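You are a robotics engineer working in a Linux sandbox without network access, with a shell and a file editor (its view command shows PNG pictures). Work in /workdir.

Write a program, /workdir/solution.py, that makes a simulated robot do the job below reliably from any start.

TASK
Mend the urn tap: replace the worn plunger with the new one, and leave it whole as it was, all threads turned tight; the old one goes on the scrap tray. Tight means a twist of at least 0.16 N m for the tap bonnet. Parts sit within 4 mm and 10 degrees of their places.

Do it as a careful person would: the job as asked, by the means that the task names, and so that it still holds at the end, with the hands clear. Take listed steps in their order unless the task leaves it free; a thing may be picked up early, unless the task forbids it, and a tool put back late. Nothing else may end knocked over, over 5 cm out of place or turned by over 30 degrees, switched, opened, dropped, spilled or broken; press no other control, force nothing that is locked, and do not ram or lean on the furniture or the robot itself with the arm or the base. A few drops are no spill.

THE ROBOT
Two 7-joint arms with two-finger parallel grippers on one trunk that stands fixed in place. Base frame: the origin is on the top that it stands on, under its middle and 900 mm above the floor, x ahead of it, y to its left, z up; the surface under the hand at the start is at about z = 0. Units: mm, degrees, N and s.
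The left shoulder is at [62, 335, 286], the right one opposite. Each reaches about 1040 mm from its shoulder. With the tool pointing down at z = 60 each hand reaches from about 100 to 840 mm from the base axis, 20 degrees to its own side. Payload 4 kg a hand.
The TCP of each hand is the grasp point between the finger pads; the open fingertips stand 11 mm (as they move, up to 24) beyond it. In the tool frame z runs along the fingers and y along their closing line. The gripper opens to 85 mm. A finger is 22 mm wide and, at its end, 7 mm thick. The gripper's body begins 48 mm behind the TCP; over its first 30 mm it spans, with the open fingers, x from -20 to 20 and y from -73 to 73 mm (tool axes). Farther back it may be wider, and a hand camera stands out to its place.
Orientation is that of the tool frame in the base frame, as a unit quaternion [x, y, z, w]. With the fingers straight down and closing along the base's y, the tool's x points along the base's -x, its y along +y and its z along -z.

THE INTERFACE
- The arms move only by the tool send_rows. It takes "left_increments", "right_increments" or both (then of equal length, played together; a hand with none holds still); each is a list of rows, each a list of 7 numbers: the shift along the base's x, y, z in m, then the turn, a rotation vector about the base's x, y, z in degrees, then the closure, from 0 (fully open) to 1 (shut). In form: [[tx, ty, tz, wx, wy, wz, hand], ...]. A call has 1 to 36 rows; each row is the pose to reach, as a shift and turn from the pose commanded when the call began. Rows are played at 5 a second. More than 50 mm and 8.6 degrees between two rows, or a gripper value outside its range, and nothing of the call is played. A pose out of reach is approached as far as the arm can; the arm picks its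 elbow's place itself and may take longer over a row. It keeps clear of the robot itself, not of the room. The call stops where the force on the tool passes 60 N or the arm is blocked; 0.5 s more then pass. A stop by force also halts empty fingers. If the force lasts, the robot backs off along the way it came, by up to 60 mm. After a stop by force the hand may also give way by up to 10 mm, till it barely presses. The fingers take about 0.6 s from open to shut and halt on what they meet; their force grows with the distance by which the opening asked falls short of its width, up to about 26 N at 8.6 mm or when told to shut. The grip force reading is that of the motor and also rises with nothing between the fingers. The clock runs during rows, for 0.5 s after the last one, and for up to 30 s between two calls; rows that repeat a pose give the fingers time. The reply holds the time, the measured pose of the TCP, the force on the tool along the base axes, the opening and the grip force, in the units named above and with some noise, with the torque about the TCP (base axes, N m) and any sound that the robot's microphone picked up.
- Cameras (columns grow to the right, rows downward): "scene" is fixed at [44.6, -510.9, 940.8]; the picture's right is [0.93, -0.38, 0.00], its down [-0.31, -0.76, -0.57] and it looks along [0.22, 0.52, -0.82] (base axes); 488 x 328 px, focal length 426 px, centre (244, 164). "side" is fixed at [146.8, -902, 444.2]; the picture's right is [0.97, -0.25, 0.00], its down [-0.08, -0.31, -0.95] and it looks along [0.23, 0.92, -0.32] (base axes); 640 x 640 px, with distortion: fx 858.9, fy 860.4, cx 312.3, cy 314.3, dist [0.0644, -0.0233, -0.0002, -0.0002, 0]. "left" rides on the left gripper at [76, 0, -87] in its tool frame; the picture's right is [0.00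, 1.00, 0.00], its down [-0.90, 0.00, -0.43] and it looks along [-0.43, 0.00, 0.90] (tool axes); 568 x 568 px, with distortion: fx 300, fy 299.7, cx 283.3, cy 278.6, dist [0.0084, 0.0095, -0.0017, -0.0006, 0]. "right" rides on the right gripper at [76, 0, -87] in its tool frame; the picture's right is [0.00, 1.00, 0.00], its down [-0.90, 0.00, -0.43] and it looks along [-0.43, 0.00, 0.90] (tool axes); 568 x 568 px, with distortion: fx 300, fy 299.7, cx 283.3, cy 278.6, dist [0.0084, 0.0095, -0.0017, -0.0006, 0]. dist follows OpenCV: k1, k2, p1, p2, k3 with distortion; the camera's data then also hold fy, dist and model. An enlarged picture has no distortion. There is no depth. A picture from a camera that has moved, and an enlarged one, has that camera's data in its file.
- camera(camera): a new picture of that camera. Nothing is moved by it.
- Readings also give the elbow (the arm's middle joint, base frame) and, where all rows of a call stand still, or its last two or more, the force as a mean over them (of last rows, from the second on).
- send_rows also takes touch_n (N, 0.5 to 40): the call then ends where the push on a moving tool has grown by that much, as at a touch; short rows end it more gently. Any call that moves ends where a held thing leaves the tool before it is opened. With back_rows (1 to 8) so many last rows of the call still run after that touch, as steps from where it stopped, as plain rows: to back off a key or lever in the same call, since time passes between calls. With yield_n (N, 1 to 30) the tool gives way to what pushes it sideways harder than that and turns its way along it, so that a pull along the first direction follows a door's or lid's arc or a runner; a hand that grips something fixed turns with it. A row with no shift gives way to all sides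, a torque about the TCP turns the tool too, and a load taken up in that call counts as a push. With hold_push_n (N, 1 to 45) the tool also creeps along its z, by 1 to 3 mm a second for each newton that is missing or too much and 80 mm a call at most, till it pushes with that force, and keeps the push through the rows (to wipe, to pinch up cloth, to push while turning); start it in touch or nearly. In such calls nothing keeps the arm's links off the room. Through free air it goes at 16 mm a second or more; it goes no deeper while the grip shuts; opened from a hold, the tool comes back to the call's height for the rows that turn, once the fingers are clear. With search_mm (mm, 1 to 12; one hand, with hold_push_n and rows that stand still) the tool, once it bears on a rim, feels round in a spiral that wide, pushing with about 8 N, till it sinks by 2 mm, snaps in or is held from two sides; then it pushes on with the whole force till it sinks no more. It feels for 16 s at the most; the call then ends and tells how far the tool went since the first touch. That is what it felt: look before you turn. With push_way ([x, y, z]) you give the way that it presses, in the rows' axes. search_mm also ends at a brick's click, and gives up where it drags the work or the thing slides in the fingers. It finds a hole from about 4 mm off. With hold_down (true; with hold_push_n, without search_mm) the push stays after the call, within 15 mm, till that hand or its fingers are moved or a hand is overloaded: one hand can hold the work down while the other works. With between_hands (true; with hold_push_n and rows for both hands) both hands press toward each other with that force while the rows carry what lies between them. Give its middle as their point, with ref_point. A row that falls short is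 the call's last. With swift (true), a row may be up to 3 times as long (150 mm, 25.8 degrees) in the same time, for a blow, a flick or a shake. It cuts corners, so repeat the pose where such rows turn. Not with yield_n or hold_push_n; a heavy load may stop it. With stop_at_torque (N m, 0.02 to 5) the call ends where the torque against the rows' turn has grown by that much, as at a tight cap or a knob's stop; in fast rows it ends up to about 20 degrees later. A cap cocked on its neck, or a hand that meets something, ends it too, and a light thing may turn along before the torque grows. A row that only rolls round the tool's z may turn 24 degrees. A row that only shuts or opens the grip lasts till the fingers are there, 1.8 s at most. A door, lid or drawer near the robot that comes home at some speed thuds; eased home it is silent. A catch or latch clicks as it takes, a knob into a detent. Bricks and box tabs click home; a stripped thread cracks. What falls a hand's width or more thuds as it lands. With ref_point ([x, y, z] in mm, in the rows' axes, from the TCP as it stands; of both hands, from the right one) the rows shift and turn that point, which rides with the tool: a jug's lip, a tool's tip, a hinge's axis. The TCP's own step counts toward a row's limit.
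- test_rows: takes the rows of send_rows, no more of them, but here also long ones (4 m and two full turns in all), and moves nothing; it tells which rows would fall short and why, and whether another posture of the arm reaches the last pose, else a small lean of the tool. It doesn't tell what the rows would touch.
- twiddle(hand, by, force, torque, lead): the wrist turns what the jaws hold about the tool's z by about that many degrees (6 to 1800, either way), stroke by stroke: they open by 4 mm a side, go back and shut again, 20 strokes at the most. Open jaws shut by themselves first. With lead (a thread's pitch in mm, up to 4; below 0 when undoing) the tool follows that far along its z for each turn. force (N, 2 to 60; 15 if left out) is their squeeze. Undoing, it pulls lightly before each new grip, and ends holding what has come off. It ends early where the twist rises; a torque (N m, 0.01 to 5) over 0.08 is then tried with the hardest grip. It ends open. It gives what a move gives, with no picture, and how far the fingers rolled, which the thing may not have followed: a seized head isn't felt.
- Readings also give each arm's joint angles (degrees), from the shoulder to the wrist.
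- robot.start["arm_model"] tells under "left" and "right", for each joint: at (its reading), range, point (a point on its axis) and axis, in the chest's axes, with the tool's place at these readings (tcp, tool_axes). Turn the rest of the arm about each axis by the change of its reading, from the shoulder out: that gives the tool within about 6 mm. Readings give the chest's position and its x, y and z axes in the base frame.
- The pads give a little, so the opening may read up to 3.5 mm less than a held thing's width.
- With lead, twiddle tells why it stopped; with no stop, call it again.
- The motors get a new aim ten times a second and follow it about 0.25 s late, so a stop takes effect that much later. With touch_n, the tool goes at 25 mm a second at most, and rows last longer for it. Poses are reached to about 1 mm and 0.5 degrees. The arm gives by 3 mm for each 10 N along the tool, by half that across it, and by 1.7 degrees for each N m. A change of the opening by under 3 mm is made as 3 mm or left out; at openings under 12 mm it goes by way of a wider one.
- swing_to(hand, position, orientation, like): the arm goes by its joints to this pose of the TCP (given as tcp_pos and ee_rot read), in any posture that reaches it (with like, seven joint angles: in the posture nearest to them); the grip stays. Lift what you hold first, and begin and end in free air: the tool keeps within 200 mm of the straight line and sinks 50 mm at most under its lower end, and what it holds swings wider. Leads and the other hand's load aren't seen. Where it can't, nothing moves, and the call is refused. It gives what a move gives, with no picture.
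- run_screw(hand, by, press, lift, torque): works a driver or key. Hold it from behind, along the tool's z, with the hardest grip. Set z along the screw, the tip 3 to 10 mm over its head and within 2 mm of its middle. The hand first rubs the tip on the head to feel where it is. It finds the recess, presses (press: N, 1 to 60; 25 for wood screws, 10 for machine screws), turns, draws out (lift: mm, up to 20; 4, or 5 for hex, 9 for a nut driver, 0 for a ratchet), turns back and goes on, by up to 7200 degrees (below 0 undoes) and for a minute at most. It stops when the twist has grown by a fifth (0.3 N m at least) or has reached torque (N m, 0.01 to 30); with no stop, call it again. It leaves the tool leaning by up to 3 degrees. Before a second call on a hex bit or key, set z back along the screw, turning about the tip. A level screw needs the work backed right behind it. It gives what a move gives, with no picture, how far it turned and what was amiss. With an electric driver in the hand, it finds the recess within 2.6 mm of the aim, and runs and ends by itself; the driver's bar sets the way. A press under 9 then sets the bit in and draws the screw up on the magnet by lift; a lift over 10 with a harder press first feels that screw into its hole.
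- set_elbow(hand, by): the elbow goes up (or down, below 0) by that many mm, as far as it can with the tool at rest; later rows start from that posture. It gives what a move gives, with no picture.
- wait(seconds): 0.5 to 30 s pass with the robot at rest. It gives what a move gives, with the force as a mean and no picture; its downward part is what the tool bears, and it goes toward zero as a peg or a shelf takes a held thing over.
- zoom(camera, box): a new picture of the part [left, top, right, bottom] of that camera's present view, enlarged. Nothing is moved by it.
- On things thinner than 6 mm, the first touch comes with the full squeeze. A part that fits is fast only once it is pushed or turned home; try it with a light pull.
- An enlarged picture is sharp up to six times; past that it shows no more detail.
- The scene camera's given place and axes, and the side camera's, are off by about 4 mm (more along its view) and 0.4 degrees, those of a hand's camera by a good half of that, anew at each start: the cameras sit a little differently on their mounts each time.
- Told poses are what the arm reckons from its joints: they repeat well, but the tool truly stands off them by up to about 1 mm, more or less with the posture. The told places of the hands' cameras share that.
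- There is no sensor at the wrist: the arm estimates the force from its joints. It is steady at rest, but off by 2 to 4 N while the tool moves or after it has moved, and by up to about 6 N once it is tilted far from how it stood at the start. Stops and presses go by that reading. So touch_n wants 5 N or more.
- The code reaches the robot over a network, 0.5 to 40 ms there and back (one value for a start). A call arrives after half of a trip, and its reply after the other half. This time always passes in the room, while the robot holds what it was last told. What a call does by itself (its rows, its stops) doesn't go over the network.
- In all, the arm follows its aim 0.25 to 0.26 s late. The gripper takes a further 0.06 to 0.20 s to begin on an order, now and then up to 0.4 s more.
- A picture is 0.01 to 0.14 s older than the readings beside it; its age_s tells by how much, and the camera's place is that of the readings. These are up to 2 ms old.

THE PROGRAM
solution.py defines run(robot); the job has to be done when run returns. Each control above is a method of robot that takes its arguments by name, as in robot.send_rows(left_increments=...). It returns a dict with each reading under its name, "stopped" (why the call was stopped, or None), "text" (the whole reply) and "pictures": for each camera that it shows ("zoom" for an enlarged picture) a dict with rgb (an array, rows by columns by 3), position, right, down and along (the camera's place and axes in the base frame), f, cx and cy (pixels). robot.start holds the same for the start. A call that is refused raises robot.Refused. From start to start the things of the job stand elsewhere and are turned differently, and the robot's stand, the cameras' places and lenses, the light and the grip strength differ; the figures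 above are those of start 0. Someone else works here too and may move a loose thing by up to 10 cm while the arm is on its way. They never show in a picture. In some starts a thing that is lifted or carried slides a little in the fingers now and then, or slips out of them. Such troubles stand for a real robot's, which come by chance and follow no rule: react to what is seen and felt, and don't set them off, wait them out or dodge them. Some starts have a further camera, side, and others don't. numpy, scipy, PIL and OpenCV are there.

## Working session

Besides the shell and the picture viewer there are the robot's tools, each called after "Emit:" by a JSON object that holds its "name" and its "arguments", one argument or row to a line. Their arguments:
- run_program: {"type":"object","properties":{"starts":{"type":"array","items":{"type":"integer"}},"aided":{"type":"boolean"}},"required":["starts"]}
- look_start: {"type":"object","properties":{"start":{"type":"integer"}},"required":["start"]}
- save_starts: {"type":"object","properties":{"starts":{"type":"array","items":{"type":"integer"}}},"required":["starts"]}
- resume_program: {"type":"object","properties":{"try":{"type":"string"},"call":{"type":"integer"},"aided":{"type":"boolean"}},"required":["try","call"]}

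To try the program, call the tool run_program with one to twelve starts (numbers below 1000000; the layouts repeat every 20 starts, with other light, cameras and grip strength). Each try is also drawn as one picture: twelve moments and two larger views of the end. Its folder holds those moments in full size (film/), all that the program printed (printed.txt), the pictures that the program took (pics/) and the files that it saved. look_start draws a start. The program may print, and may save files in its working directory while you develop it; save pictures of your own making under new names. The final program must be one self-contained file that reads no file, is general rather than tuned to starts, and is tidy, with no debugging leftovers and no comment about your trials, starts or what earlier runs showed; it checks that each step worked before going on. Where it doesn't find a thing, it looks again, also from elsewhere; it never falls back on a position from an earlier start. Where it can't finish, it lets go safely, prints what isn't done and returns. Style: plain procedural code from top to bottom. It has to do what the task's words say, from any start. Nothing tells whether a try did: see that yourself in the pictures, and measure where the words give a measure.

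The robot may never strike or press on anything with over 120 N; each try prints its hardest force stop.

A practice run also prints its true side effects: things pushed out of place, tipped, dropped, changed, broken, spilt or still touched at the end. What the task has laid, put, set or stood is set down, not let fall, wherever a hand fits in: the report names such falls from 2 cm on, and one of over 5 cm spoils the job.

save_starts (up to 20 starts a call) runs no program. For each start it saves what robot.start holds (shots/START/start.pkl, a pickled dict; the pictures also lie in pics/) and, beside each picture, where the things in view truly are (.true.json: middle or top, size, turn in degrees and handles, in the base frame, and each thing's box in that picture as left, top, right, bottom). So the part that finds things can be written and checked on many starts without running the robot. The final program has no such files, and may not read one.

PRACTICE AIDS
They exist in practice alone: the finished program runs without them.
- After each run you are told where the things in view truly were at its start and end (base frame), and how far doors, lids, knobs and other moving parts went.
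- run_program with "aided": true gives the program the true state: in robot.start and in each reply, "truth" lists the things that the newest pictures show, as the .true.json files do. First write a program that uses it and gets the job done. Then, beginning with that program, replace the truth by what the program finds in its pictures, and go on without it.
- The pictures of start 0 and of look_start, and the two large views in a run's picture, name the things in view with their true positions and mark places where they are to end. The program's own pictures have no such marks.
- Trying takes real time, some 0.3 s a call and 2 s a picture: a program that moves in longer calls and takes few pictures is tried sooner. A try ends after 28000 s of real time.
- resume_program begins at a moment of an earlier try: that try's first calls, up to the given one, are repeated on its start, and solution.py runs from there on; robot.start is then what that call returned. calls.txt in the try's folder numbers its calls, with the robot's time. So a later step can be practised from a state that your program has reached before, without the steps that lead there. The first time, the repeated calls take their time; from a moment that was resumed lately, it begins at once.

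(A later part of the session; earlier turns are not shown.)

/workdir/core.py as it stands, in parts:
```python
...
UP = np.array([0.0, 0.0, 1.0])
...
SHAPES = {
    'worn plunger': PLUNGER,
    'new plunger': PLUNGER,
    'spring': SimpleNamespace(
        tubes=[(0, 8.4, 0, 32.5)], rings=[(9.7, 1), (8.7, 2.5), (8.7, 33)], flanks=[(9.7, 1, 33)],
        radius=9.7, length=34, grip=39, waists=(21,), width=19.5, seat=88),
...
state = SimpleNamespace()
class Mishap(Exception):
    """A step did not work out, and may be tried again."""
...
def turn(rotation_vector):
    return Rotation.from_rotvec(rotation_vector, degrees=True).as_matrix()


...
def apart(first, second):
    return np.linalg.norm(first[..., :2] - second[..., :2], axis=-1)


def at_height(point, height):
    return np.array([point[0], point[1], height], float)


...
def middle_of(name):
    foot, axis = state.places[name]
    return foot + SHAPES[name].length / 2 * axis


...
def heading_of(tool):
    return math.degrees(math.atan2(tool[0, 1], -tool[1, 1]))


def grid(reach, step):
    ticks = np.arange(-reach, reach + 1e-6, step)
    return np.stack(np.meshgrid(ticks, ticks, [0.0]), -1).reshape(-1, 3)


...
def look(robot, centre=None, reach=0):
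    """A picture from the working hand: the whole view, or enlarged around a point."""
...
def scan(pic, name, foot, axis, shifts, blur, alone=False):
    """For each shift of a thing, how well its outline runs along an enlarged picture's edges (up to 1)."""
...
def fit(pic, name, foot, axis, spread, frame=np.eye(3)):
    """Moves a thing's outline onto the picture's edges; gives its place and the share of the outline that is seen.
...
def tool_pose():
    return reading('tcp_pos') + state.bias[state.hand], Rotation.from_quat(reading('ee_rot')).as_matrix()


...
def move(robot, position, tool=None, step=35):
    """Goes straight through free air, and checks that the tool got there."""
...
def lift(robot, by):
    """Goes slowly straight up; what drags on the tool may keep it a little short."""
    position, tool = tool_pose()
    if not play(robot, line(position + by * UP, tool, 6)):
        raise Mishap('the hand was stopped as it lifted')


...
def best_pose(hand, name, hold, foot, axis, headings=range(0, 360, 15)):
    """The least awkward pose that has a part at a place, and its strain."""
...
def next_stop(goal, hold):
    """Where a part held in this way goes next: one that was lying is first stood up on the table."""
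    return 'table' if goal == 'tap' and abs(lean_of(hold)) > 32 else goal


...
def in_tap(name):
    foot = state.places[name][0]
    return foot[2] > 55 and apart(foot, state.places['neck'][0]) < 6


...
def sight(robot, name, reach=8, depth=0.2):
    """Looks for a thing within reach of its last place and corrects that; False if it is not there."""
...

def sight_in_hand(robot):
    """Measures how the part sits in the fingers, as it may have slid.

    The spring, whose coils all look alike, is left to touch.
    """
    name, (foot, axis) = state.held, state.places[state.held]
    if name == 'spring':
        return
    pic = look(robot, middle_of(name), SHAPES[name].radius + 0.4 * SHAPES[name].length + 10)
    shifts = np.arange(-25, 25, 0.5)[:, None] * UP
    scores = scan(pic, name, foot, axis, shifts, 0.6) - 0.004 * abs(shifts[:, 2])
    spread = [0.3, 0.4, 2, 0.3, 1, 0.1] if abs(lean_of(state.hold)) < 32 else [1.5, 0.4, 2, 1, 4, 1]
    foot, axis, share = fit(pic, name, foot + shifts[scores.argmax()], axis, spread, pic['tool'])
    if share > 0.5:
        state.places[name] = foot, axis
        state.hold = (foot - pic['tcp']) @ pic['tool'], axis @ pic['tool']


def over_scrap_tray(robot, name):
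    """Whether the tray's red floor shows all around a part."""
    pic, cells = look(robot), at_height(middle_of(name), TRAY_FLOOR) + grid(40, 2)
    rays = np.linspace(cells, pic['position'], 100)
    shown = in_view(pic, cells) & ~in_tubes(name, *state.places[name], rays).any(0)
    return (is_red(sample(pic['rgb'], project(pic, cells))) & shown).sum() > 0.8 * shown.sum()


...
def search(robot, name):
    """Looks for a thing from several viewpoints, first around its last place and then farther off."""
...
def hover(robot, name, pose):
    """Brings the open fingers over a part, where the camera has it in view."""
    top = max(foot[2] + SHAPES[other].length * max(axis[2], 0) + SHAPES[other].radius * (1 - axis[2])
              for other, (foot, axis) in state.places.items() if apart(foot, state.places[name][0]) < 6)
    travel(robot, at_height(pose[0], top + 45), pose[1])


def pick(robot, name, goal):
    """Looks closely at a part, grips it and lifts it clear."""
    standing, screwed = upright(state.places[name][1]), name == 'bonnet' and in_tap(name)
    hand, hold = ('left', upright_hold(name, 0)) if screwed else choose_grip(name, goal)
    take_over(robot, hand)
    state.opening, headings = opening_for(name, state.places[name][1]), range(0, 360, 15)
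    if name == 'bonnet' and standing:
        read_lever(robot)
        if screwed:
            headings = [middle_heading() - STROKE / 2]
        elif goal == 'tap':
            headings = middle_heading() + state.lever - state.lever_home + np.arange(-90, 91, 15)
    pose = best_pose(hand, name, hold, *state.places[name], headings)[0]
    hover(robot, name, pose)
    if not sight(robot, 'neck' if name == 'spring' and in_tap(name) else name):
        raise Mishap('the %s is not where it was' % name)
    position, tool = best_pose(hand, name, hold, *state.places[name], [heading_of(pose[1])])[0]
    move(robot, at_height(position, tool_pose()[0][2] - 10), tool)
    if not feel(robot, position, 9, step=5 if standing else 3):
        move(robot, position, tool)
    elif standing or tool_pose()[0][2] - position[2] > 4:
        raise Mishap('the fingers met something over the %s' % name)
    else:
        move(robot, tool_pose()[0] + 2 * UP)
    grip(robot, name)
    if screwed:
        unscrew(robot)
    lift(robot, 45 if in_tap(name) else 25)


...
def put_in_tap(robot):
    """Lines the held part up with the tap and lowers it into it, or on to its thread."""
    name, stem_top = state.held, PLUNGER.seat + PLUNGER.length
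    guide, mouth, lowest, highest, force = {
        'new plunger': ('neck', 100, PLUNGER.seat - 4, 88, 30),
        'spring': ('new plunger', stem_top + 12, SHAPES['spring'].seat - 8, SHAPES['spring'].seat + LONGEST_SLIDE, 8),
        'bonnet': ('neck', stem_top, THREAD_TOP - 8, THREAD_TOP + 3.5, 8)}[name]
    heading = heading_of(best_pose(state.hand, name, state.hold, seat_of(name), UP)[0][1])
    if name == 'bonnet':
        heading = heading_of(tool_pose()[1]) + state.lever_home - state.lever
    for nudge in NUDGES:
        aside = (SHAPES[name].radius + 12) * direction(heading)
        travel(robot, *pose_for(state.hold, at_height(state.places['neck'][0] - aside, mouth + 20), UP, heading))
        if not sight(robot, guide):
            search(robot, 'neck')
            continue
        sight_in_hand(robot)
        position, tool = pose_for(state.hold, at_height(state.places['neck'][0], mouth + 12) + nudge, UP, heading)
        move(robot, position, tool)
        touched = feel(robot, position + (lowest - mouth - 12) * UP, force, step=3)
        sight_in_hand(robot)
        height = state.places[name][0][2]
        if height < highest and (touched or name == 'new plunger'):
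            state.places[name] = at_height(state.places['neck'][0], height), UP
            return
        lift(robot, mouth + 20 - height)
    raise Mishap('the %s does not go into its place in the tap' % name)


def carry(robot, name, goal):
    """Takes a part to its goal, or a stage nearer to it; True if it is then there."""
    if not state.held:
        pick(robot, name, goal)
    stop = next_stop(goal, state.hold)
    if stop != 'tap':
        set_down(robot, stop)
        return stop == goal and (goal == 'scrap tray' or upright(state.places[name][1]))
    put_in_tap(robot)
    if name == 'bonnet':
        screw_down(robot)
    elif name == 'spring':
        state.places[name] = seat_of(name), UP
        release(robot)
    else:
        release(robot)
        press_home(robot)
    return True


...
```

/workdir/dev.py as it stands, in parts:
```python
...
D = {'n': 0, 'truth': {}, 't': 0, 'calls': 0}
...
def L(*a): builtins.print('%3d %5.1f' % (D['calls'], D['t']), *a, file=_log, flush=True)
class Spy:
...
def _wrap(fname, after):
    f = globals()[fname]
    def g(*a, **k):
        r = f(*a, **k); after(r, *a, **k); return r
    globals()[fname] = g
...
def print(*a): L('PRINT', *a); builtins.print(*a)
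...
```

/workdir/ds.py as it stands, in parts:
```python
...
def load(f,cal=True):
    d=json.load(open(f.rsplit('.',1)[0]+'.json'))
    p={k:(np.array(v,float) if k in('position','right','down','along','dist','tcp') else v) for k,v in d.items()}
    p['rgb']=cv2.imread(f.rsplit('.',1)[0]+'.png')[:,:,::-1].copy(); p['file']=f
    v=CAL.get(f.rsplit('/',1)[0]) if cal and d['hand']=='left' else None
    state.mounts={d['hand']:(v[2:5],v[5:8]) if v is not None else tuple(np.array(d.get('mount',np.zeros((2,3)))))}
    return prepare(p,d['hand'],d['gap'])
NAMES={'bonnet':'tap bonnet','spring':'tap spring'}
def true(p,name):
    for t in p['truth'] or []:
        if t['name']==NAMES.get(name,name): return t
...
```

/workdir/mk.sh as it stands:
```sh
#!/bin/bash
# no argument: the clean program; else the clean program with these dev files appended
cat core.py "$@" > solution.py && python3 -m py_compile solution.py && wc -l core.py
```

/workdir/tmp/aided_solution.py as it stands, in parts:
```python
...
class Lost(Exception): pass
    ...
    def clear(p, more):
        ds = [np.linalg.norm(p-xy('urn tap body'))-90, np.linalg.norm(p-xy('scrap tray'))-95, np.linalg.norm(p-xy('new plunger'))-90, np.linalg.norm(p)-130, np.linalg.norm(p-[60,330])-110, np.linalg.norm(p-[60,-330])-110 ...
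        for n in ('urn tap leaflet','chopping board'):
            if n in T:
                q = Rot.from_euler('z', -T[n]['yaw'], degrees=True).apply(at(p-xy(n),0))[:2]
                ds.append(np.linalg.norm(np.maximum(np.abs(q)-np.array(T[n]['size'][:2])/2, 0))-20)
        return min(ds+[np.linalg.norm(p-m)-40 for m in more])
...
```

View /workdir/tmp/m.png

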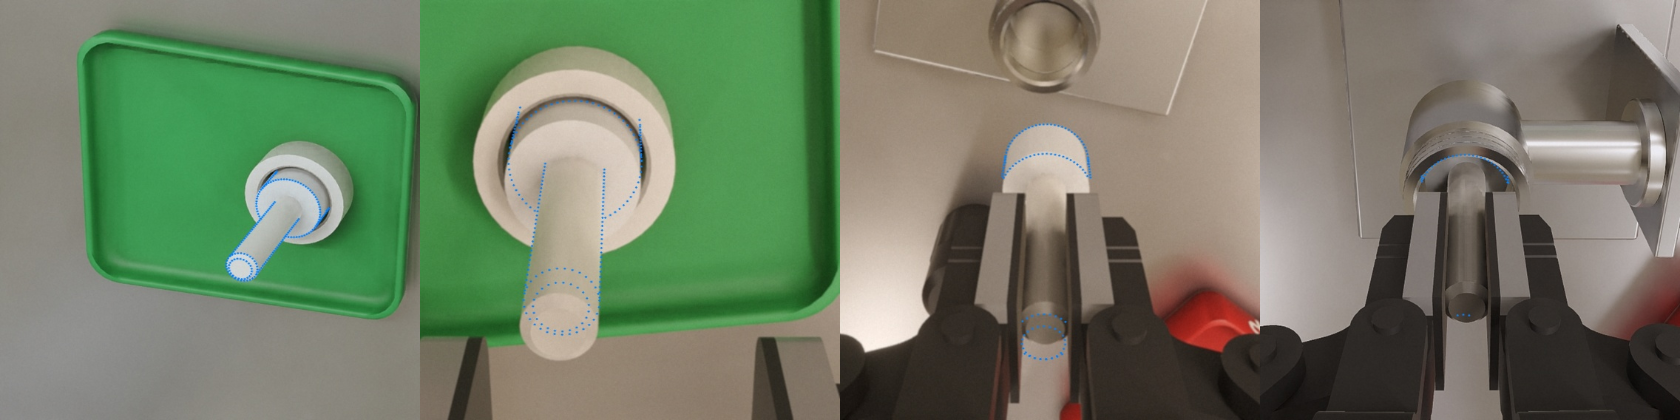

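```bash
cd /workdir && cat > t28.py <<'E'
from ds import *
import re,sys
def sights(pattern):
    for d in sorted(glob.glob(pattern)):
        for n,name in re.findall(r'fit p(\d+) ([a-z ]+) \[',open(d+'/log.txt').read()):
            f='%s/p%s.json'%(d,n); j=json.load(open(f))
            t=[x for x in j['truth'] if x['name']==NAMES.get(name,name)]
            if not t or t[0]['tilt']>4 or name not in j['places']: continue
            yield d,n,name,j,f,np.array(t[0]['centre'])-UP*SHAPES[name].length/2
def setup(j):
    state.places={k:tuple(np.array(v)) for k,v in j['places'].items()}; state.held=j['held']
if __name__=='__main__':
  res={}
  for d,n,name,j,f,tf in sights('runs/0[23][0789]_*'):
    if j['held']==name or int(n)<13 or d[5:8]=='020': continue
    setup(j); foot=state.places[name][0]
    if apart(foot,tf)>9: continue
    pic=load(f); shifts=grid(10,0.5); s=scan(pic,name,foot,UP,shifts,0.5); e=apart(foot+shifts,tf)
    key=name+(' tap' if foot[2]>55 else '')+(' holding' if j['held'] else '')
    res.setdefault(key,[]).append((round(s[e<2.2].max()-s[e>3.2].max(),2),round(s[e<2.2].max(),2),d[-4:],n))
  for k,v in res.items(): print(k,len(v),'median %.2f'%np.median([x[0] for x in v]),[(float('%.2f'%a),float('%.2f'%b),c,e) for a,b,c,e in sorted(v)[:4]])
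E
timeout 560 python3 t28.py
```

```text
bonnet tap 77 median 0.45 [(0.26, 0.74, 't237', '045'), (0.27, 0.66, 't215', '045'), (0.33, 0.64, 't200', '038'), (0.33, 0.71, 't238', '043')]
bonnet 77 median 0.38 [(0.27, 0.64, 't205', '034'), (0.3, 0.62, 't215', '041'), (0.3, 0.62, 't239', '017'), (0.3, 0.65, '1007', '017')]
spring 76 median 0.16 [(-0.12, 0.37, 't201', '030'), (-0.04, 0.41, 't201', '019'), (0.03, 0.56, 't205', '030'), (0.03, 0.56, 't217', '019')]
worn plunger tap 38 median 0.25 [(0.18, 0.69, 't217', '020'), (0.19, 0.71, 't205', '020'), (0.19, 0.77, 't213', '020'), (0.2, 0.68, 't239', '020')]
worn plunger 39 median 0.35 [(0.2, 0.82, '1002', '023'), (0.2, 0.88, 't215', '023'), (0.21, 0.85, 't200', '023'), (0.23, 0.89, 't219', '023')]
new plunger 37 median 0.25 [(0.01, 0.64, 't234', '033'), (0.18, 0.68, 't237', '025'), (0.2, 0.72, 't208', '025'), (0.21, 0.7, 't239', '032')]
new plunger tap 40 median 0.25 [(0.07, 0.59, 't213', '029'), (0.16, 0.67, 't212', '029'), (0.18, 0.52, '1007', '029'), (0.18, 0.75, 't215', '029')]
new plunger tap holding 41 median 0.22 [(0.1, 0.73, 't215', '038'), (0.13, 0.6, 't200', '031'), (0.14, 0.62, '1007', '031'), (0.15, 0.72, 't217', '041')]
spring tap 38 median 0.11 [(-0.08, 0.54, 't215', '039'), (-0.06, 0.63, 't217', '043'), (-0.05, 0.59, 't237', '032'), (-0.05, 0.63, '1011', '032')]
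```

```bash
cd /workdir && for d in runs/02[789]_* runs/030_*; do grep -H "fit.* spring" $d/log.txt; done | python3 -c "
import sys,re,numpy as np
R=[]
for l in sys.stdin:
    m=re.search(r'start(\d+).*fit p(\d+) spring \[(.*?)\].*share ([\d.]+) scan (\S+) true-est \[(.*?)\]',l)
    if m:
        e=np.array(m[6].split(),float); z=float(m[3].split()[2])
        if np.hypot(*e[:2])<20: R.append((round(float(np.hypot(*e[:2])),1),m[1],m[2],round(z),m[4],m[5]))
print(len(R),sorted(R)[::-1][:10]); print(sorted(R,key=lambda r:float(r[4])+float(r[5]))[:6])
"; python3 - <<'E'
import cv2, numpy as np
fs=['runs/027_start201/o019.jpg','runs/027_start201/o030.jpg','runs/027_start205/o030.jpg','runs/028_start215/o039.jpg']
ims=[cv2.resize(cv2.imread(f),(420,420)) for f in fs]
cv2.imwrite('tmp/m.png',np.hstack(ims))
E
```

```text
115 [(10.4, '215', '030', 0, '0.00', '0.01'), (3.2, '215', '039', 88, '0.91', '0.64'), (3.2, '201', '030', 0, '0.93', '0.49'), (2.8, '238', '037', 88, '0.84', '0.73'), (2.8, '1011', '032', 88, '0.90', '0.68'), (2.7, '217', '043', 88, '0.89', '0.70'), (2.7, '204', '032', 88, '0.84', '0.64'), (2.6, '217', '019', 0, '0.90', '0.63'), (2.6, '215', '037', 0, '0.96', '0.61'), (2.5, '237', '032', 88, '0.87', '0.74')]
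[(10.4, '215', '030', 0, '0.00', '0.01'), (1.9, '234', '020', 0, '0.82', '0.59'), (2.5, '209', '019', 0, '0.88', '0.53'), (0.8, '215', '019', 0, '0.90', '0.51'), (1.5, '1007', '019', 0, '0.92', '0.49'), (3.2, '201', '030', 0, '0.93', '0.49')]
```

View /workdir/tmp/m.png

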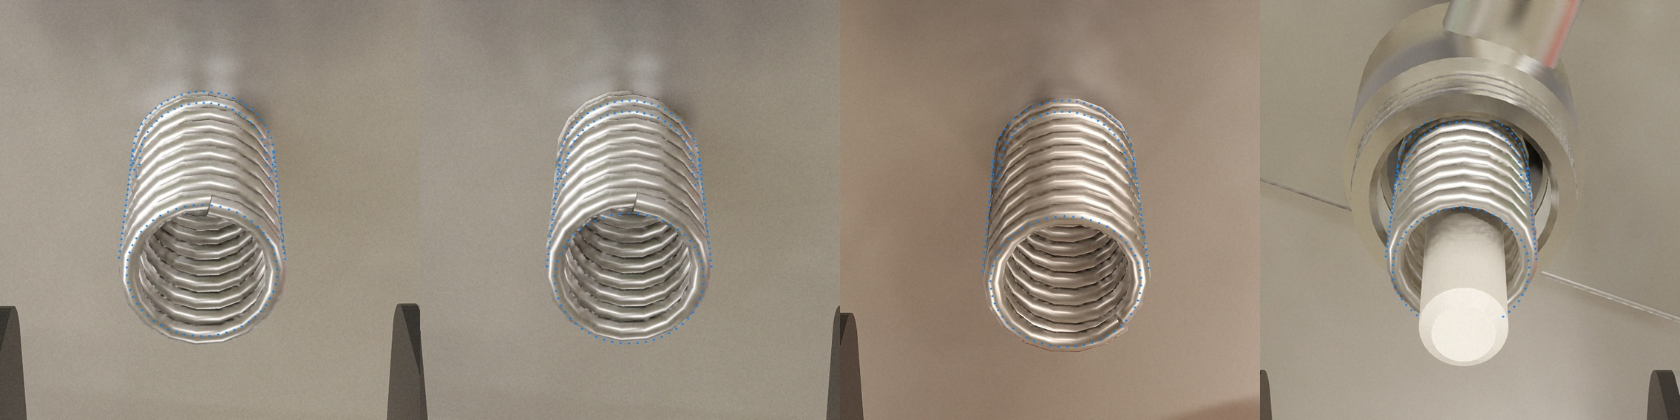

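```bash
cd /workdir && cat > tmp/ed3.py <<'E'
s=open('core.py').read()
def R(a,b):
    global s
    assert s.count(a)==1,(s.count(a),a)
    s=s.replace(a,b)
R('''    pose = best_pose(hand, name, hold, *state.places[name], headings)[0]
    hover(robot, name, pose)
    if not sight(robot, 'neck' if name == 'spring' and in_tap(name) else name):
        raise Mishap('the %s is not where it was' % name)
    position, tool = best_pose(hand, name, hold, *state.places[name], [heading_of(pose[1])])[0]
    move(robot, at_height(position, tool_pose()[0][2] - 10), tool)
''','''    position, tool = line_up(robot, name, hold, headings)
    move(robot, at_height(position, tool_pose()[0][2] - 10), tool)
''')
R('''def pick(robot, name, goal):''','''def line_up(robot, name, hold, headings):
    """Looks at a part from over it, again while that changes its place much; gives the pose in which to grip it."""
    pose = best_pose(state.hand, name, hold, *state.places[name], headings)[0]
    for _ in range(3):
        hover(robot, name, pose)
        if not sight(robot, 'neck' if name == 'spring' and in_tap(name) else name):
            raise Mishap('the %s is not where it was' % name)
        pose = best_pose(state.hand, name, hold, *state.places[name], [heading_of(pose[1])])[0]
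        if apart(pose[0], tool_pose()[0]) < 4:
            break
    return pose


def pick(robot, name, goal):''')
R('''        lift(robot, mouth + 20 - height)
''','''        lift(robot, position[2] + 10 - tool_pose()[0][2])
''')
R('''    """Takes a part to its goal, or a stage nearer to it; True if it is then there."""
    if not state.held:
        pick(robot, name, goal)
    stop = next_stop(goal, state.hold)
''','''    """Takes a part to its goal, or a stage nearer to it; True if it is then there.

    A part that is still in the fingers after it failed to go into the tap is set down, to be gripped afresh.
    """
    if state.held:
        stop = 'table' if goal == 'tap' else goal
    else:
        pick(robot, name, goal)
        stop = next_stop(goal, state.hold)
''')
open('core.py','w').write(s)
E
python3 tmp/ed3.py && cat > dev_bad.py <<'E'

# practice only: spoils the believed hold of the first spring (or new plunger) bound for the tap
B = {'done': False}
def _spoil(r, robot, name, goal):
    which = 'spring' if round(D['truth']['scrap tray']['yaw']) % 2 else 'new plunger'
    if not B['done'] and goal == 'tap' and name == which:
        B['done'] = True
        state.hold = state.hold[0] + [5 if name == 'spring' else 7, 0, 0], state.hold[1]; L('SLIP hold spoiled', name)
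_wrap('pick', _spoil)
E
./mk.sh dev.py dev_bad.py
```

```text
1211 core.py
```

Emit:
{"name": "run_program", "arguments": {
  "starts": [208,1025,1027,1024],
  "aided": true
}}

```text
start 208: the program ran to its end; ended at 949 s after 572 calls; force stops 3, the hardest at 85 N; side effects: none; picture: runs/031_start208/film.png
truly, at the start (base frame, mm): urn tap body middle [272.0, -8.0, 50.0], turned -43.0 degrees; new plunger middle [211.0, 165.0, 40.0], turned -99.0 degrees; tap bonnet middle [261.0, -19.0, 135.0], turned -43.0 degrees; scrap tray middle [214.0, -297.0, 15.0], turned 110.0 degrees; urn tap leaflet middle [560.0, 81.0, 133.0], turned -97.0 degrees; chopping board middle [550.0, -370.0, 7.0], turned 90.0 degrees; spares tray middle [214.0, 185.0, 9.0], turned -99.0 degrees
truly, at the end (base frame, mm): urn tap body middle [272.0, 27.0, 50.0], turned -52.0 degrees; new plunger middle [255.0, -148.0, 9.0], turned -168.0 degrees; tap spring middle [139.0, 63.0, 17.0], turned -58.0 degrees; tap bonnet middle [158.0, -120.0, 45.0], turned -62.0 degrees; worn plunger middle [219.0, -295.0, 40.0], turned -58.0 degrees; scrap tray middle [214.0, -297.0, 15.0], turned 110.0 degrees; tea towel middle [449.0, -730.0, 3.0], its own corners [[561.0, -820.0, 1.0], [562.0, -814.0, 3.0], [554.0, -815.0, 5.0], [551.0, -818.0, 6.0]], 26% lying open
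Trying again: the new plunger does not go home in the tap
Trying again: the hand was stopped on its way
Trying again: no hand can get at the new plunger
Trying again: the hand was stopped on its way
Trying again: the hand was stopped on its way
Trying again: the hand does not reach there
Trying again: the hand was stopped on its way
Trying again: the hand does not reach there
Trying again: no hand can get at the new plunger
Trying again: the fingers met something over the new plunger
Trying again: no hand can get at the new plunger
Trying again: no hand can get at the new plunger
Trying again: no hand can get at the new plunger
Stopped, as the new plunger could not be brought to the tap. Not done: new plunger to the tap, spring to the tap, bonnet to the tap.

start 1025: the program ran to its end; ended at 541 s after 340 calls; force stops 0; side effects: none; picture: runs/031_start1025/film.png
truly, at the start (base frame, mm): urn tap body middle [156.0, 67.0, 50.0], turned -68.0 degrees; new plunger middle [244.0, 219.0, 40.0], turned -98.0 degrees; tap bonnet middle [142.0, 61.0, 135.0], turned -68.0 degrees; scrap tray middle [255.0, -182.0, 15.0], turned 95.0 degrees; urn tap leaflet middle [496.0, 171.0, 133.0], turned -102.0 degrees; spares tray middle [247.0, 239.0, 9.0], turned -98.0 degrees
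truly, at the end (base frame, mm): urn tap body middle [155.0, 67.0, 50.0], turned -68.0 degrees; new plunger middle [142.0, 61.0, 102.0], turned -92.0 degrees; tap bonnet middle [142.0, 61.0, 135.0], turned -66.0 degrees; worn plunger middle [250.0, -180.0, 40.0], turned -62.0 degrees; scrap tray middle [255.0, -182.0, 15.0], turned 95.0 degrees; tea towel middle [499.0, -680.0, 3.0], its own corners [[611.0, -771.0, 1.0], [612.0, -764.0, 3.0], [603.0, -766.0, 5.0], [601.0, -769.0, 6.0]], 26% lying open
truly, parts that move: label drawer slides from 0 (shut) to 240 (open) mm: 0 at the start, 0 to 0 on the way, 0 at the end; scoop drawer slides from 0 (shut) to 240 (open) mm: 0 at the start, 0 to 0 on the way, 0 at the end
Trying again: the spring does not go into its place in the tap

start 1027: the program ran to its end; ended at 507 s after 336 calls; force stops 0; side effects: none; picture: runs/031_start1027/film.png
truly, at the start (base frame, mm): urn tap body middle [363.0, -89.0, 50.0], turned -129.0 degrees; new plunger middle [300.0, 116.0, 40.0], turned -97.0 degrees; tap bonnet middle [352.0, -79.0, 135.0], turned -129.0 degrees; scrap tray middle [251.0, -319.0, 15.0], turned 57.0 degrees; urn tap leaflet middle [628.0, 119.0, 133.0], turned -73.0 degrees; spares tray middle [302.0, 136.0, 9.0], turned -97.0 degrees
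truly, at the end (base frame, mm): urn tap body middle [363.0, -89.0, 50.0], turned -129.0 degrees; new plunger middle [351.0, -79.0, 102.0], turned -112.0 degrees; tap bonnet middle [352.0, -79.0, 135.0], turned -127.0 degrees; worn plunger middle [250.0, -328.0, 40.0], turned -173.0 degrees; scrap tray middle [251.0, -319.0, 15.0], turned 57.0 degrees
truly, parts that move: label drawer slides from 0 (shut) to 240 (open) mm: 0 at the start, 0 to 0 on the way, 0 at the end; scoop drawer slides from 0 (shut) to 240 (open) mm: 0 at the start, 0 to 0 on the way, 0 at the end
Trying again: the spring has not stayed in its place

start 1024: the program ran to its end; ended at 727 s after 467 calls; force stops 0; side effects: none; picture: runs/031_start1024/film.png
truly, at the start (base frame, mm): urn tap body middle [382.0, -81.0, 50.0], turned -134.0 degrees; new plunger middle [274.0, 161.0, 40.0], turned -88.0 degrees; tap bonnet middle [371.0, -71.0, 135.0], turned -134.0 degrees; scrap tray middle [311.0, -298.0, 15.0], turned -78.0 degrees; urn tap leaflet middle [622.0, 112.0, 133.0], turned -96.0 degrees; spares tray middle [273.0, 181.0, 9.0], turned -88.0 degrees; chopping board middle [650.0, -370.0, 7.0], turned 90.0 degrees
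truly, at the end (base frame, mm): urn tap body middle [381.0, -81.0, 50.0], turned -134.0 degrees; new plunger middle [371.0, -71.0, 102.0], turned 150.0 degrees; tap spring middle [371.0, -73.0, 105.0], turned -89.0 degrees; tap bonnet middle [371.0, -71.0, 135.0], turned -133.0 degrees; worn plunger middle [310.0, -301.0, 40.0], turned -164.0 degrees; scrap tray middle [311.0, -298.0, 15.0], turned -78.0 degrees
truly, parts that move: label drawer slides from 0 (shut) to 240 (open) mm: 0 at the start, 0 to 0 on the way, 0 at the end; scoop drawer slides from 0 (shut) to 240 (open) mm: 0 at the start, 0 to 0 on the way, 0 at the end
Trying again: the spring is no longer in the fingers
Trying again: the new plunger does not go home in the tap
Trying again: the fingers met something over the new plunger
```

```bash
cd /workdir; awk '/BROUGHT worn/{f=1} f' runs/031_start208/log.txt | grep -v "survey\|PRINT" | sed 's/stopped in row//; s/; the commanded pose.*//; s/stop send_rows/stop/' | cut -c1-175 | head -48
```

```text
147 234.1 BROUGHT worn plunger scrap tray
147 234.1 choose new plunger right hold [-0. -0. 69.] 0
155 249.7   fit p025 new plunger [211.39 169.79   3.98] axis [-0.06  0.  ] share 0.61 scan 0.55 true-est [-0.4 -4.8  0. ] tilt 0 yaw -99.0
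158 251.6   fit p026 new plunger [209.75 167.09   4.21] axis [ 0.06 -0.11] share 0.63 scan 0.72 true-est [ 1.3 -2.1 -0.2] tilt 0 yaw -99.0
160 254.6   feel 9 False tcp [208.6  167.6   72.53] miss [-1.15  0.51 -0.47] F [-0.8  0.2  0.8] 
163 258.2 picked new plunger right hold [ 0.43 -0.   69.03] gap 10.0 gripN 24.3 F [-0.9  0.  -0.8] j [ 50.  48. -40.  87.  34.  58. -25.]
163 258.2 SLIP hold spoiled new plunger
168 263.4   fit p027 neck [260.55 -18.36   0.21] axis [0. 0.] share 0.95 scan 0.66 
170 264.6   fit p028 new plunger [249.75 -39.18 137.31] axis [-0.17  0.46] share 0.37 scan 0.35 true-est [ -3.7  -6.6 -17.3] tilt 0 yaw -114.0
170 264.6   hold [ 7.43  0.   69.03] 0.0
172 268.2    stop [260.5, -19.3, 167.4] F [0.3, 0.2, 0.4] g 10.0  11 (right hand): the force on the tool changed by as much as was asked
172 268.2   feel 30 True tcp [259.43 -18.68 166.64] miss [ 2.61  6.14 35.62] F [0.3 0.2 0.4] [264.32 -12.06  97.71]
174 269.2   fit p029 new plunger [264.56 -12.11 103.87] axis [-0.97 -0.06] share 0.56 scan 0.37 true-est [-4.  -9.8 -4.9] tilt 9 yaw -113.0
174 269.2   hold [ 7.73  0.07 63.22] 0.2
179 273.5   fit p030 neck [260.66 -18.44   0.21] axis [0. 0.] share 0.94 scan 0.69 
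181 274.6   fit p031 new plunger [249.04 -38.73 137.54] axis [0.11 0.46] share 0.20 scan 0.21 true-est [ -4.   -9.4 -22.5] tilt 10 yaw -113.0
181 274.6   hold [ 7.73  0.07 63.22] 0.2
183 278.0    stop [260.5, -20.7, 166.7] F [-0.6, 0.3, -0.1] g 10.0  10 (right hand): the force on the tool changed by as much as was asked
183 278.0   feel 30 True tcp [259.55 -20.25 166.  ] miss [ 2.82  5.05 40.8 ] F [-0.6  0.3 -0.1] [263.83 -12.95 102.87]
185 279.0   fit p032 new plunger [263.79 -13.02  98.81] axis [-0.29 -0.23] share 0.57 scan 0.46 true-est [ -5.6 -10.7   1.2] tilt 18 yaw -112.0
185 279.0   hold [ 7.51  0.1  67.34] 0.5
189 282.2   fit p033 neck [260.61 -18.45   0.22] axis [0. 0.] share 0.96 scan 0.70 
191 283.4   fit p034 new plunger [248.82 -38.91 120.12] axis [0.4  0.34] share 0.21 scan 0.15 true-est [ -4.9 -11.2   0.9] tilt 18 yaw -111.0
191 283.4   hold [ 7.51  0.1  67.34] 0.5
193 287.2    stop [261.4, -21.2, 166.0] F [-0.5, 0.8, -0.3] g 9.6  11 (right hand): the force on the tool changed by as much as was asked
193 287.2   feel 30 True tcp [260.32 -20.77 165.62] miss [ 2.71  4.68 36.34] F [-0.5  0.8 -0.3] [264.89 -13.43  98.41]
195 288.2   fit p035 new plunger [264.72 -13.39  92.15] axis [-0.06 -0.11] share 0.55 scan 0.41 true-est [ -6.5 -13.5   9.8] tilt 29 yaw -104.0
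195 288.2   hold [ 7.61 -0.22 73.4 ] 0.9
199 291.5   fit p036 neck [260.72 -18.52   0.17] axis [-0.  0.] share 0.96 scan 0.74 
201 292.7   fit p037 new plunger [249.45 -38.33 121.87] axis [-0.34 -0.29] share 0.18 scan 0.18 true-est [ -6.5 -13.7   8.1] tilt 29 yaw -104.0
201 292.7   hold [ 7.61 -0.22 73.4 ] 0.9
203 297.5   feel 30 False tcp [254.03 -27.76 137.19] miss [-1.34 -1.68  1.91] F [-2.4 -4.5  6.3] [258.01 -20.84  63.83]
205 298.5   fit p038 new plunger [257.57 -20.8   63.92] axis [0.46 0.46] share 0.55 scan 0.37 true-est [ -5.7 -13.6  10.1] tilt 33 yaw -101.0
205 298.5   hold [ 7.25 -0.64 73.27] 1.0
210 307.7   feel 32 False tcp [260.79 -18.6  130.25] miss [ 0.07 -0.09  0.14] F [-0.9  0.9  0.4] 
212 309.8 !! MISHAP the new plunger does not go home in the tap
226 332.4 FOUND new plunger [208.25 -76.91   9.37] [0.58 0.72 0.38] true-est [ 0.8 -2.   1. ] tilt 64 yaw -167.0
235 347.6 choose new plunger left hold [32.93  0.   65.81] -40
247 366.9    stop [241.3, -18.3, 87.6] F [0.9, -1.7, 1.3] g 20.8  2 (left hand): the held thing left the tool
247 366.9 !! MISHAP the hand was stopped on its way
261 394.5 FOUND new plunger [208.63 -62.63   9.02] [0.29 0.91 0.3 ] true-est [-2.2 -3.   0. ] tilt 72 yaw 167.0
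270 409.5 !! MISHAP no hand can get at the new plunger
284 431.6 FOUND new plunger [208.63 -63.13   9.02] [0.29 0.91 0.3 ] true-est [-2.2 -2.5  0. ] tilt 72 yaw 167.0
293 449.9 choose new plunger left hold [32.93  0.   65.81] -40
296 456.5    stop [226.5, -13.8, 94.8] F [1.6, 0.8, -1.7] g 22.8  1 (left hand): the force on the tool passed its limit at 71 N (the readings are from after the stop); the com
296 456.5 !! MISHAP the hand was stopped on its way
310 484.1 FOUND new plunger [208.77 -63.62   9.75] [0.28 0.93 0.23] true-est [-1.7 -2.   2. ] tilt 72 yaw 168.0
319 500.3 choose new plunger left hold [32.93  0.   65.81] -40
```

```bash
cd /workdir && awk '/SLIP/{f=1} f' runs/031_start1024/log.txt | grep -v "survey\|PRINT" | sed 's/stopped in row//; s/; the commanded pose.*//; s/stop send_rows/stop/' | cut -c1-175 | head -14; awk '/SLIP/{f=1} f' runs/031_start1027/log.txt | grep  "feel\|MISH\|FOUND" | cut -c1-150 | head -6
```

```text
199 311.6 SLIP hold spoiled new plunger
204 316.9   fit p034 neck [372.   -70.38   0.23] axis [-0.  0.] share 0.94 scan 0.68 
206 318.1   fit p035 new plunger [355.9  -87.32 138.99] axis [0.06 0.34] share 0.27 scan 0.40 true-est [ -6.9  -5.8 -18. ] tilt 0 yaw -103.0
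206 318.1   hold [ 6.57  0.   68.91] 0.1
208 322.1    stop [372.2, -68.2, 166.0] F [-1.1, 1.9, -0.4] g 10.0  13 (right hand): the force on the tool changed by as much as was asked
208 322.1   feel 30 True tcp [373.05 -69.18 165.45] miss [ 5.77  5.92 34.55] F [-1.1  1.9 -0.4] [378.66 -63.27  96.71]
210 323.1   fit p036 new plunger [378.93 -63.74  96.53] axis [-0.8  -0.69] share 0.60 scan 0.42 true-est [-8.5 -6.6  2.5] tilt 12 yaw -102.0
210 323.1   hold [ 6.15  0.33 69.26] 0.3
216 328.0   fit p037 neck [372.   -70.4    0.15] axis [-0. -0.] share 0.96 scan 0.73 
218 329.1   fit p038 new plunger [355.3  -87.88 141.36] axis [0.97 0.8 ] share 0.21 scan 0.20 true-est [ -8.5  -6.2 -19.4] tilt 13 yaw -101.0
218 329.1   hold [ 6.15  0.33 69.26] 0.3
220 333.0    stop [369.8, -70.1, 166.0] F [-0.6, 0.9, 2.0] g 10.0  12 (right hand): the force on the tool changed by as much as was asked
220 333.0   feel 30 True tcp [370.48 -71.17 165.35] miss [ 3.07  3.79 34.12] F [-0.6  0.9  2. ] [375.66 -65.94  96.21]
222 334.0   fit p039 new plunger [375.63 -66.53  94.83] axis [-0.17 -0.06] share 0.67 scan 0.49 true-est [-9.3 -7.1  5.2] tilt 20 yaw -101.0
200 294.8   feel 8 True tcp [350.64 -81.73 176.63] miss [ 1.15  0.26 56.91] F [-1.1 -0.7  2.3] [353.76 -78.37 136.92]
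206 302.0   feel 8 True tcp [350.41 -81.15 176.53] miss [ 0.44  0.39 56.81] F [-2.2 -1.   2.2] [353.6  -77.94 136.81]
212 309.1   feel 8 True tcp [351.05 -81.59 174.55] miss [ 0.26  0.34 54.82] F [-1.5 -0.5  1.9] [354.24 -78.39 134.82]
218 316.5   feel 8 True tcp [349.15 -82.48 174.73] miss [ 0.8   0.59 55.01] F [-1.  -1.8  2.1] [352.38 -79.22 135.02]
225 327.7   feel 8 True tcp [351.07 -80.93 125.28] miss [1.15 0.49 5.56] F [ 0.9 -0.6  4.9] [354.49 -77.64  85.58]
229 330.9 !! MISHAP the spring has not stayed in its place
```

```bash
cd /workdir
cat > t29.py <<'E'
from t28 import *
import time
def measure(pic,name,foot,axis,swings,sway,pens=(0.004,0.012,0.004)):
    across=pic['tool'][:,1]; pivot=pic['tcp']+10*pic['tool'][:,2]
    side,slide=np.meshgrid(np.arange(-sway,sway+.1,1.0),np.arange(-25,25,0.5))
    shifts=side.reshape(-1,1)*np.cross(across,UP)+slide.reshape(-1,1)*UP
    found=[]
    for swing in swings:
        f,a=pivot+turn(swing*across)@(foot-pivot),turn(swing*across)@axis
        s=scan(pic,name,f,a,shifts,0.6)-pens[0]*abs(slide.ravel())-pens[1]*abs(side.ravel())-pens[2]*abs(swing)
        found.append((s.max(),f+shifts[s.argmax()],a))
    s,foot,axis=max(found,key=lambda g:g[0])
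    return (*fit(pic,name,foot,axis,SPREAD,pic['tool']),s)
SPREAD=eval(sys.argv[2]) if len(sys.argv)>2 else [0.5,0.4,2,0.3,1.5,0.1]
if __name__=='__main__':
  rows=[];t0=time.time()
  for d in sorted(glob.glob(sys.argv[1])):
    log=open(d+'/log.txt').read().split('\n')
    for i,l in enumerate(log):
        m=re.search(r'fit p(\d+) ([a-z ]+) \[.*true-est \[(.*?)\]',l)
        if not m or ' hold ' not in log[i+1] or 'feel' in log[i-1]: continue
        f='%s/p%s.json'%(d,m[1]); j=json.load(open(f)); name=m[2]; setup(j); pic=load(f); t=true(pic,name)
        foot,axis,share,s=measure(pic,name,*state.places[name],np.arange(-36,37,3),8)
        e=np.array(t['centre'])-foot-axis*SHAPES[name].length/2; old=np.array(m[3].split(),float)
        rows.append((np.linalg.norm(e),np.linalg.norm(old),share,s,d[-4:],m[1],name,math.degrees(math.acos(axis[2])),t['tilt'],np.linalg.norm(e-old)))
  print(len(rows),'%.1fs each'%((time.time()-t0)/len(rows)),'mean err new %.2f old %.2f'%(np.mean([r[0] for r in rows]),np.mean([r[1] for r in rows])),'median shift %.2f'%np.median([r[-1] for r in rows]))
  for r in rows:
    if r[-1]>1.0 or r[2]<0.8 or abs(r[7]-r[8])>2.5: print('new %.1f old %.1f share %.2f s %.2f'%r[:4],*r[4:7],'tilt %.0f/%d'%r[7:9])
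E
(timeout 560 python3 t29.py 'runs/03[01]_*' > tmp/a.txt 2>&1 &  timeout 560 python3 t29.py 'runs/02[679]_*' > tmp/b.txt 2>&1; wait); cat tmp/a.txt tmp/b.txt
```

```text
73 0.2s each mean err new 1.45 old 3.16 median shift 0.34
new 1.1 old 1.2 share 0.72 s 0.73 1006 021 worn plunger tilt 2/1
new 1.1 old 0.4 share 0.91 s 0.74 1008 021 worn plunger tilt 1/0
new 2.2 old 20.1 share 0.94 s 0.59 1024 035 new plunger tilt 0/0
new 4.0 old 22.1 share 0.61 s 0.59 1024 038 new plunger tilt 15/13
new 2.2 old 12.4 share 0.66 s 0.60 1024 041 new plunger tilt 21/20
new 6.2 old 20.3 share 0.61 s 0.48 1024 044 new plunger tilt 34/34
new 1.5 old 1.8 share 0.89 s 0.48 1024 060 new plunger tilt 90/89
new 3.7 old 2.6 share 0.85 s 0.52 1024 063 new plunger tilt 6/7
new 0.7 old 4.7 share 0.89 s 0.52 1027 016 bonnet tilt 7/7
new 2.3 old 18.9 share 0.93 s 0.60 t208 028 new plunger tilt 0/0
new 2.4 old 24.7 share 0.90 s 0.67 t208 031 new plunger tilt 10/10
new 3.3 old 12.3 share 0.98 s 0.56 t208 034 new plunger tilt 19/18
new 8.6 old 17.2 share 0.40 s 0.48 t208 037 new plunger tilt 36/29
new 1.0 old 3.0 share 0.85 s 0.46 t208 122 new plunger tilt 89/89
100 0.2s each mean err new 1.13 old 1.23 median shift 0.36
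new 1.5 old 1.4 share 0.74 s 0.42 t121 045 new plunger tilt 89/89
new 1.3 old 2.8 share 0.78 s 0.61 t121 048 new plunger tilt 5/5
new 2.0 old 1.8 share 0.90 s 0.61 t122 050 new plunger tilt 5/8
new 3.5 old 2.4 share 0.76 s 0.84 t123 032 bonnet tilt 85/88
new 0.6 old 1.3 share 0.91 s 0.75 t123 055 bonnet tilt 89/89
new 1.4 old 0.9 share 0.82 s 0.69 t123 064 bonnet tilt 1/1
new 2.5 old 1.8 share 0.96 s 0.74 t201 021 worn plunger tilt 0/0
new 1.3 old 1.2 share 0.93 s 0.75 t203 021 worn plunger tilt 0/1
new 1.2 old 8.5 share 0.95 s 0.72 t208 027 new plunger tilt 0/0
new 0.7 old 1.0 share 0.91 s 0.70 t209 027 new plunger tilt 0/0
new 0.8 old 2.4 share 0.94 s 0.71 t234 035 new plunger tilt 0/0
new 3.8 old 1.0 share 0.60 s 0.62 t236 059 bonnet tilt 2/2
new 1.4 old 2.2 share 0.91 s 0.72 t237 027 new plunger tilt 0/0
new 1.0 old 1.8 share 0.89 s 0.75 t238 032 new plunger tilt 0/0
new 2.0 old 2.0 share 0.96 s 0.67 t239 034 new plunger tilt 0/0
```

```bash
cd /workdir && cat > t30.py <<'E'
from t28 import *
def measure(pic,name,foot,axis,surprise,spread,step=1.0):
    across=pic['tool'][:,1]; pivot=pic['tcp']+10*pic['tool'][:,2]
    side,slide=(a.ravel() for a in np.meshgrid(np.arange(-8,8.1,step),np.arange(-25,25,0.5)))
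    shifts=np.outer(side,np.cross(across,UP))+np.outer(slide,UP)
    found=[]
    for swing in range(-36,37,3):
        f,a=pivot+turn(swing*across)@(foot-pivot),turn(swing*across)@axis
        s=scan(pic,name,f,a,shifts,0.6)-0.004*abs(slide)-surprise*np.sqrt(abs(side)+abs(swing)/3)
        found.append((s.max(),f+shifts[s.argmax()],a))
    s,foot,axis=max(found,key=lambda g:g[0])
    return fit(pic,name,foot,axis,spread,pic['tool'])
V=[(9,[.3,.4,2,.3,1,.1]),(.03,[.3,.4,2,.3,1,.1]),(.06,[.3,.4,2,.3,1,.1]),(.06,[.5,.4,2,.3,1.5,.1]),(.06,[1,.4,2,.5,2,.5])]
E={k:[] for k in range(len(V))}; odd={k:[] for k in E}
for d in sorted(glob.glob('runs/02[6789]_*')+glob.glob('runs/03[01]_*')):
    log=open(d+'/log.txt').read().split('\n')
    neck=np.array([x for x in json.load(open(d+'/p002.json'))['truth'] if x['name']=='tap bonnet'][0]['centre'])
    for i,l in enumerate(log):
        m=re.search(r'fit p(\d+) ([a-z ]+) \[.*true-est \[(.*?)\]',l)
        if not m or ' hold ' not in log[i+1] or 'feel' in log[i-1]: continue
        f='%s/p%s.json'%(d,m[1]); j=json.load(open(f)); name=m[2]; setup(j); t=[x for x in j['truth'] if x['name']==NAMES.get(name,name)][0]
        normal=name=='new plunger' and 'neck' in log[i-1] and '031' not in d and t['tilt']<2
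        if not normal and t['tilt']<3 and abs(np.array(j['places'][name][1])[2]-1)<1e-3 and np.abs(np.array(m[3].split(),float)).max()<2.5: continue
        pic=load(f)
        for k,v in enumerate(V):
            foot,axis,share=measure(pic,name,*state.places[name],*v)
            e=np.array(t['centre'])-foot-axis*SHAPES[name].length/2
            if normal: E[k].append((e-(neck-state.places['neck'][0])*[1,1,0])@pic['tool'][:,0])
            else: odd[k].append((np.linalg.norm(e),abs(math.degrees(math.acos(axis[2]))-t['tilt']),share))
for k,v in enumerate(V):
    e=np.array(E[k]); o=np.array(odd[k]); print(v,len(e),'mean %.2f sd %.2f max %.1f'%(e.mean(),e.std(),abs(e).max()),'| odd',len(o),'err %.2f max %.1f tilt %.1f max %.1f share min %.2f'%(o[:,0].mean(),o[:,0].max(),o[:,1].mean(),o[:,1].max(),o[:,2].min()))
E
timeout 570 python3 t30.py
```

```text
(9, [0.3, 0.4, 2, 0.3, 1, 0.1]) 48 mean -0.19 sd 0.78 max 3.7 | odd 20 err 8.57 max 25.3 tilt 7.3 max 32.9 share min 0.12
(0.03, [0.3, 0.4, 2, 0.3, 1, 0.1]) 48 mean -0.20 sd 0.51 max 1.3 | odd 20 err 3.95 max 18.8 tilt 4.5 max 38.1 share min 0.43
(0.06, [0.3, 0.4, 2, 0.3, 1, 0.1]) 48 mean -0.17 sd 0.55 max 1.3 | odd 20 err 2.54 max 8.4 tilt 1.6 max 7.3 share min 0.41
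(0.06, [0.5, 0.4, 2, 0.3, 1.5, 0.1]) 48 mean -0.03 sd 0.54 max 1.2 | odd 20 err 2.36 max 8.6 tilt 1.5 max 7.4 share min 0.40
(0.06, [1, 0.4, 2, 0.5, 2, 0.5]) 48 mean 0.16 sd 0.57 max 1.4 | odd 20 err 2.22 max 9.0 tilt 1.4 max 7.4 share min 0.41
```

```bash
cd /workdir && cat > tmp/ed4.py <<'E'
s=open('core.py').read()
def R(a,b):
    global s
    assert s.count(a)==1,(s.count(a),a)
    s=s.replace(a,b)
a=s.index('def sight_in_hand(robot):'); b=s.index('def over_scrap_tray(')
s=s[:a]+'''def match_in_hand(pic, name, foot, axis):
    """Fits a held part into a picture; it may have slid up or down, and less likely shifted or swung on the pads."""
    closing, pads, found = pic['tool'][:, 1], pic['tcp'] + 10 * pic['tool'][:, 2], []
    aside, slide = np.mgrid[-8:9, -25:25:0.5].reshape(2, -1)
    shifts = np.outer(aside, np.cross(closing, UP)) + np.outer(slide, UP)
    for swing in range(-36, 37, 3):
        swung, way = pads + turn(swing * closing) @ (foot - pads), turn(swing * closing) @ axis
        scores = scan(pic, name, swung, way, shifts, 0.6) - 0.004 * abs(slide) - 0.06 * np.sqrt(abs(aside) + abs(swing) / 3)
        found.append((scores.max(), swung + shifts[scores.argmax()], way))
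    _, foot, axis = max(found, key=lambda guess: guess[0])
    return fit(pic, name, foot, axis, [0.5, 0.4, 2, 0.3, 1.5, 0.1], pic['tool'])


def sight_in_hand(robot):
    """Measures how the part sits in the fingers; False if that is not clear.

    The spring, whose coils all look alike, is left to touch.
    """
    name = state.held
    if name == 'spring':
        return True
    pic = look(robot, middle_of(name), SHAPES[name].radius + 0.4 * SHAPES[name].length + 10)
    foot, axis, share = match_in_hand(pic, name, *state.places[name])
    if share > 0.5:
        state.places[name] = foot, axis
        state.hold = (foot - pic['tcp']) @ pic['tool'], axis @ pic['tool']
    return share > 0.7


'''+s[b:]
open('core.py','w').write(s)
E
python3 tmp/ed4.py; cat > t31.py <<'E'
from t28 import *
R=[]
for d in sorted(glob.glob('runs/02[6789]_*')+glob.glob('runs/03[01]_*')):
    log=open(d+'/log.txt').read().split('\n')
    for i,l in enumerate(log):
        m=re.search(r'fit p(\d+) ([a-z ]+) \[.*true-est \[(.*?)\]',l)
        if not m or ' hold ' not in log[i+1] or 'feel' not in log[i-1]: continue
        f='%s/p%s.json'%(d,m[1]); j=json.load(open(f)); name=m[2]; setup(j); pic=load(f); t=true(pic,name)
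        foot,axis,share=match_in_hand(pic,name,*state.places[name])
        e=np.array(t['centre'])-foot-axis*SHAPES[name].length/2; R.append(name)
        if np.linalg.norm(e)>2.5 or share<0.7: print(d[-4:],m[1],name,'z %.0f'%foot[2],e.round(),'old',m[3],'tilt %.0f/%d share %.2f'%(math.degrees(math.acos(axis[2])),t['tilt'],share))
print(len(R))
E
timeout 500 python3 t31.py
```

```text
t122 051 new plunger z -1 [-1. -2.  1.] old -0.4  0.1 -0.7 tilt 3/0 share 0.61
t128 035 new plunger z 68 [-0. -2. -2.] old -0.2 -1.8 -1.6 tilt 1/0 share 0.91
t207 028 new plunger z 91 [-0.  0.  3.] old -0.8  0.5  0.7 tilt 2/0 share 0.86
t207 031 new plunger z 75 [-1.  2. -5.] old -0.5  0.1  0.3 tilt 3/0 share 0.85
t208 028 new plunger z 70 [-1. -4. -4.] old -1.6 -4.5 -3.9 tilt 2/1 share 0.95
t211 038 new plunger z 66 [2. 1. 2.] old -1.3 -1.2 -0.3 tilt 2/0 share 0.78
t217 035 new plunger z 92 [0. 3. 2.] old 0.4 1.6 0.7 tilt 1/0 share 0.92
t218 029 new plunger z 81 [ -1.  -3. -14.] old -0.2 -0.5 -0.  tilt 5/0 share 0.66
t234 036 new plunger z 72 [ 2.  2. -2.] old 1.3 1.8 2.  tilt 1/1 share 0.56
t237 028 new plunger z 73 [ 0. -2. -7.] old  0.6 -2.1 -9.8 tilt 5/0 share 0.83
t239 035 new plunger z 62 [7. 3. 6.] old  1.9 -0.8  1.4 tilt 5/1 share 0.64
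1024 036 new plunger z 100 [-6. -5. -1.] old -8.5 -6.6  2.5 tilt 6/12 share 0.66
1024 039 new plunger z 104 [-2. -1. -1.] old -9.3 -7.1  5.2 tilt 20/20 share 0.94
1024 042 new plunger z 91 [-11.  -9.   9.] old -10.8  -9.1  13.9 tilt 8/33 share 0.79
1024 045 new plunger z 69 [-2. -0.  9.] old -12.5  -9.8   2.6 tilt 38/45 share 0.47
1025 040 spring z 7 [ 5.  1. -7.] old  0.5  1.4 -0.1 tilt 1/0 share 0.77
t208 029 new plunger z 105 [-0. -3. -5.] old -4.  -9.8 -4.9 tilt 10/9 share 0.80
t208 032 new plunger z 108 [-2. -4. -6.] old  -5.6 -10.7   1.2 tilt 21/18 share 0.71
t208 035 new plunger z 92 [ -7. -14.  10.] old  -6.5 -13.5   9.8 tilt 1/29 share 0.53
t208 038 new plunger z 75 [ 0. -2.  3.] old  -5.7 -13.6  10.1 tilt 28/33 share 0.76
110
```

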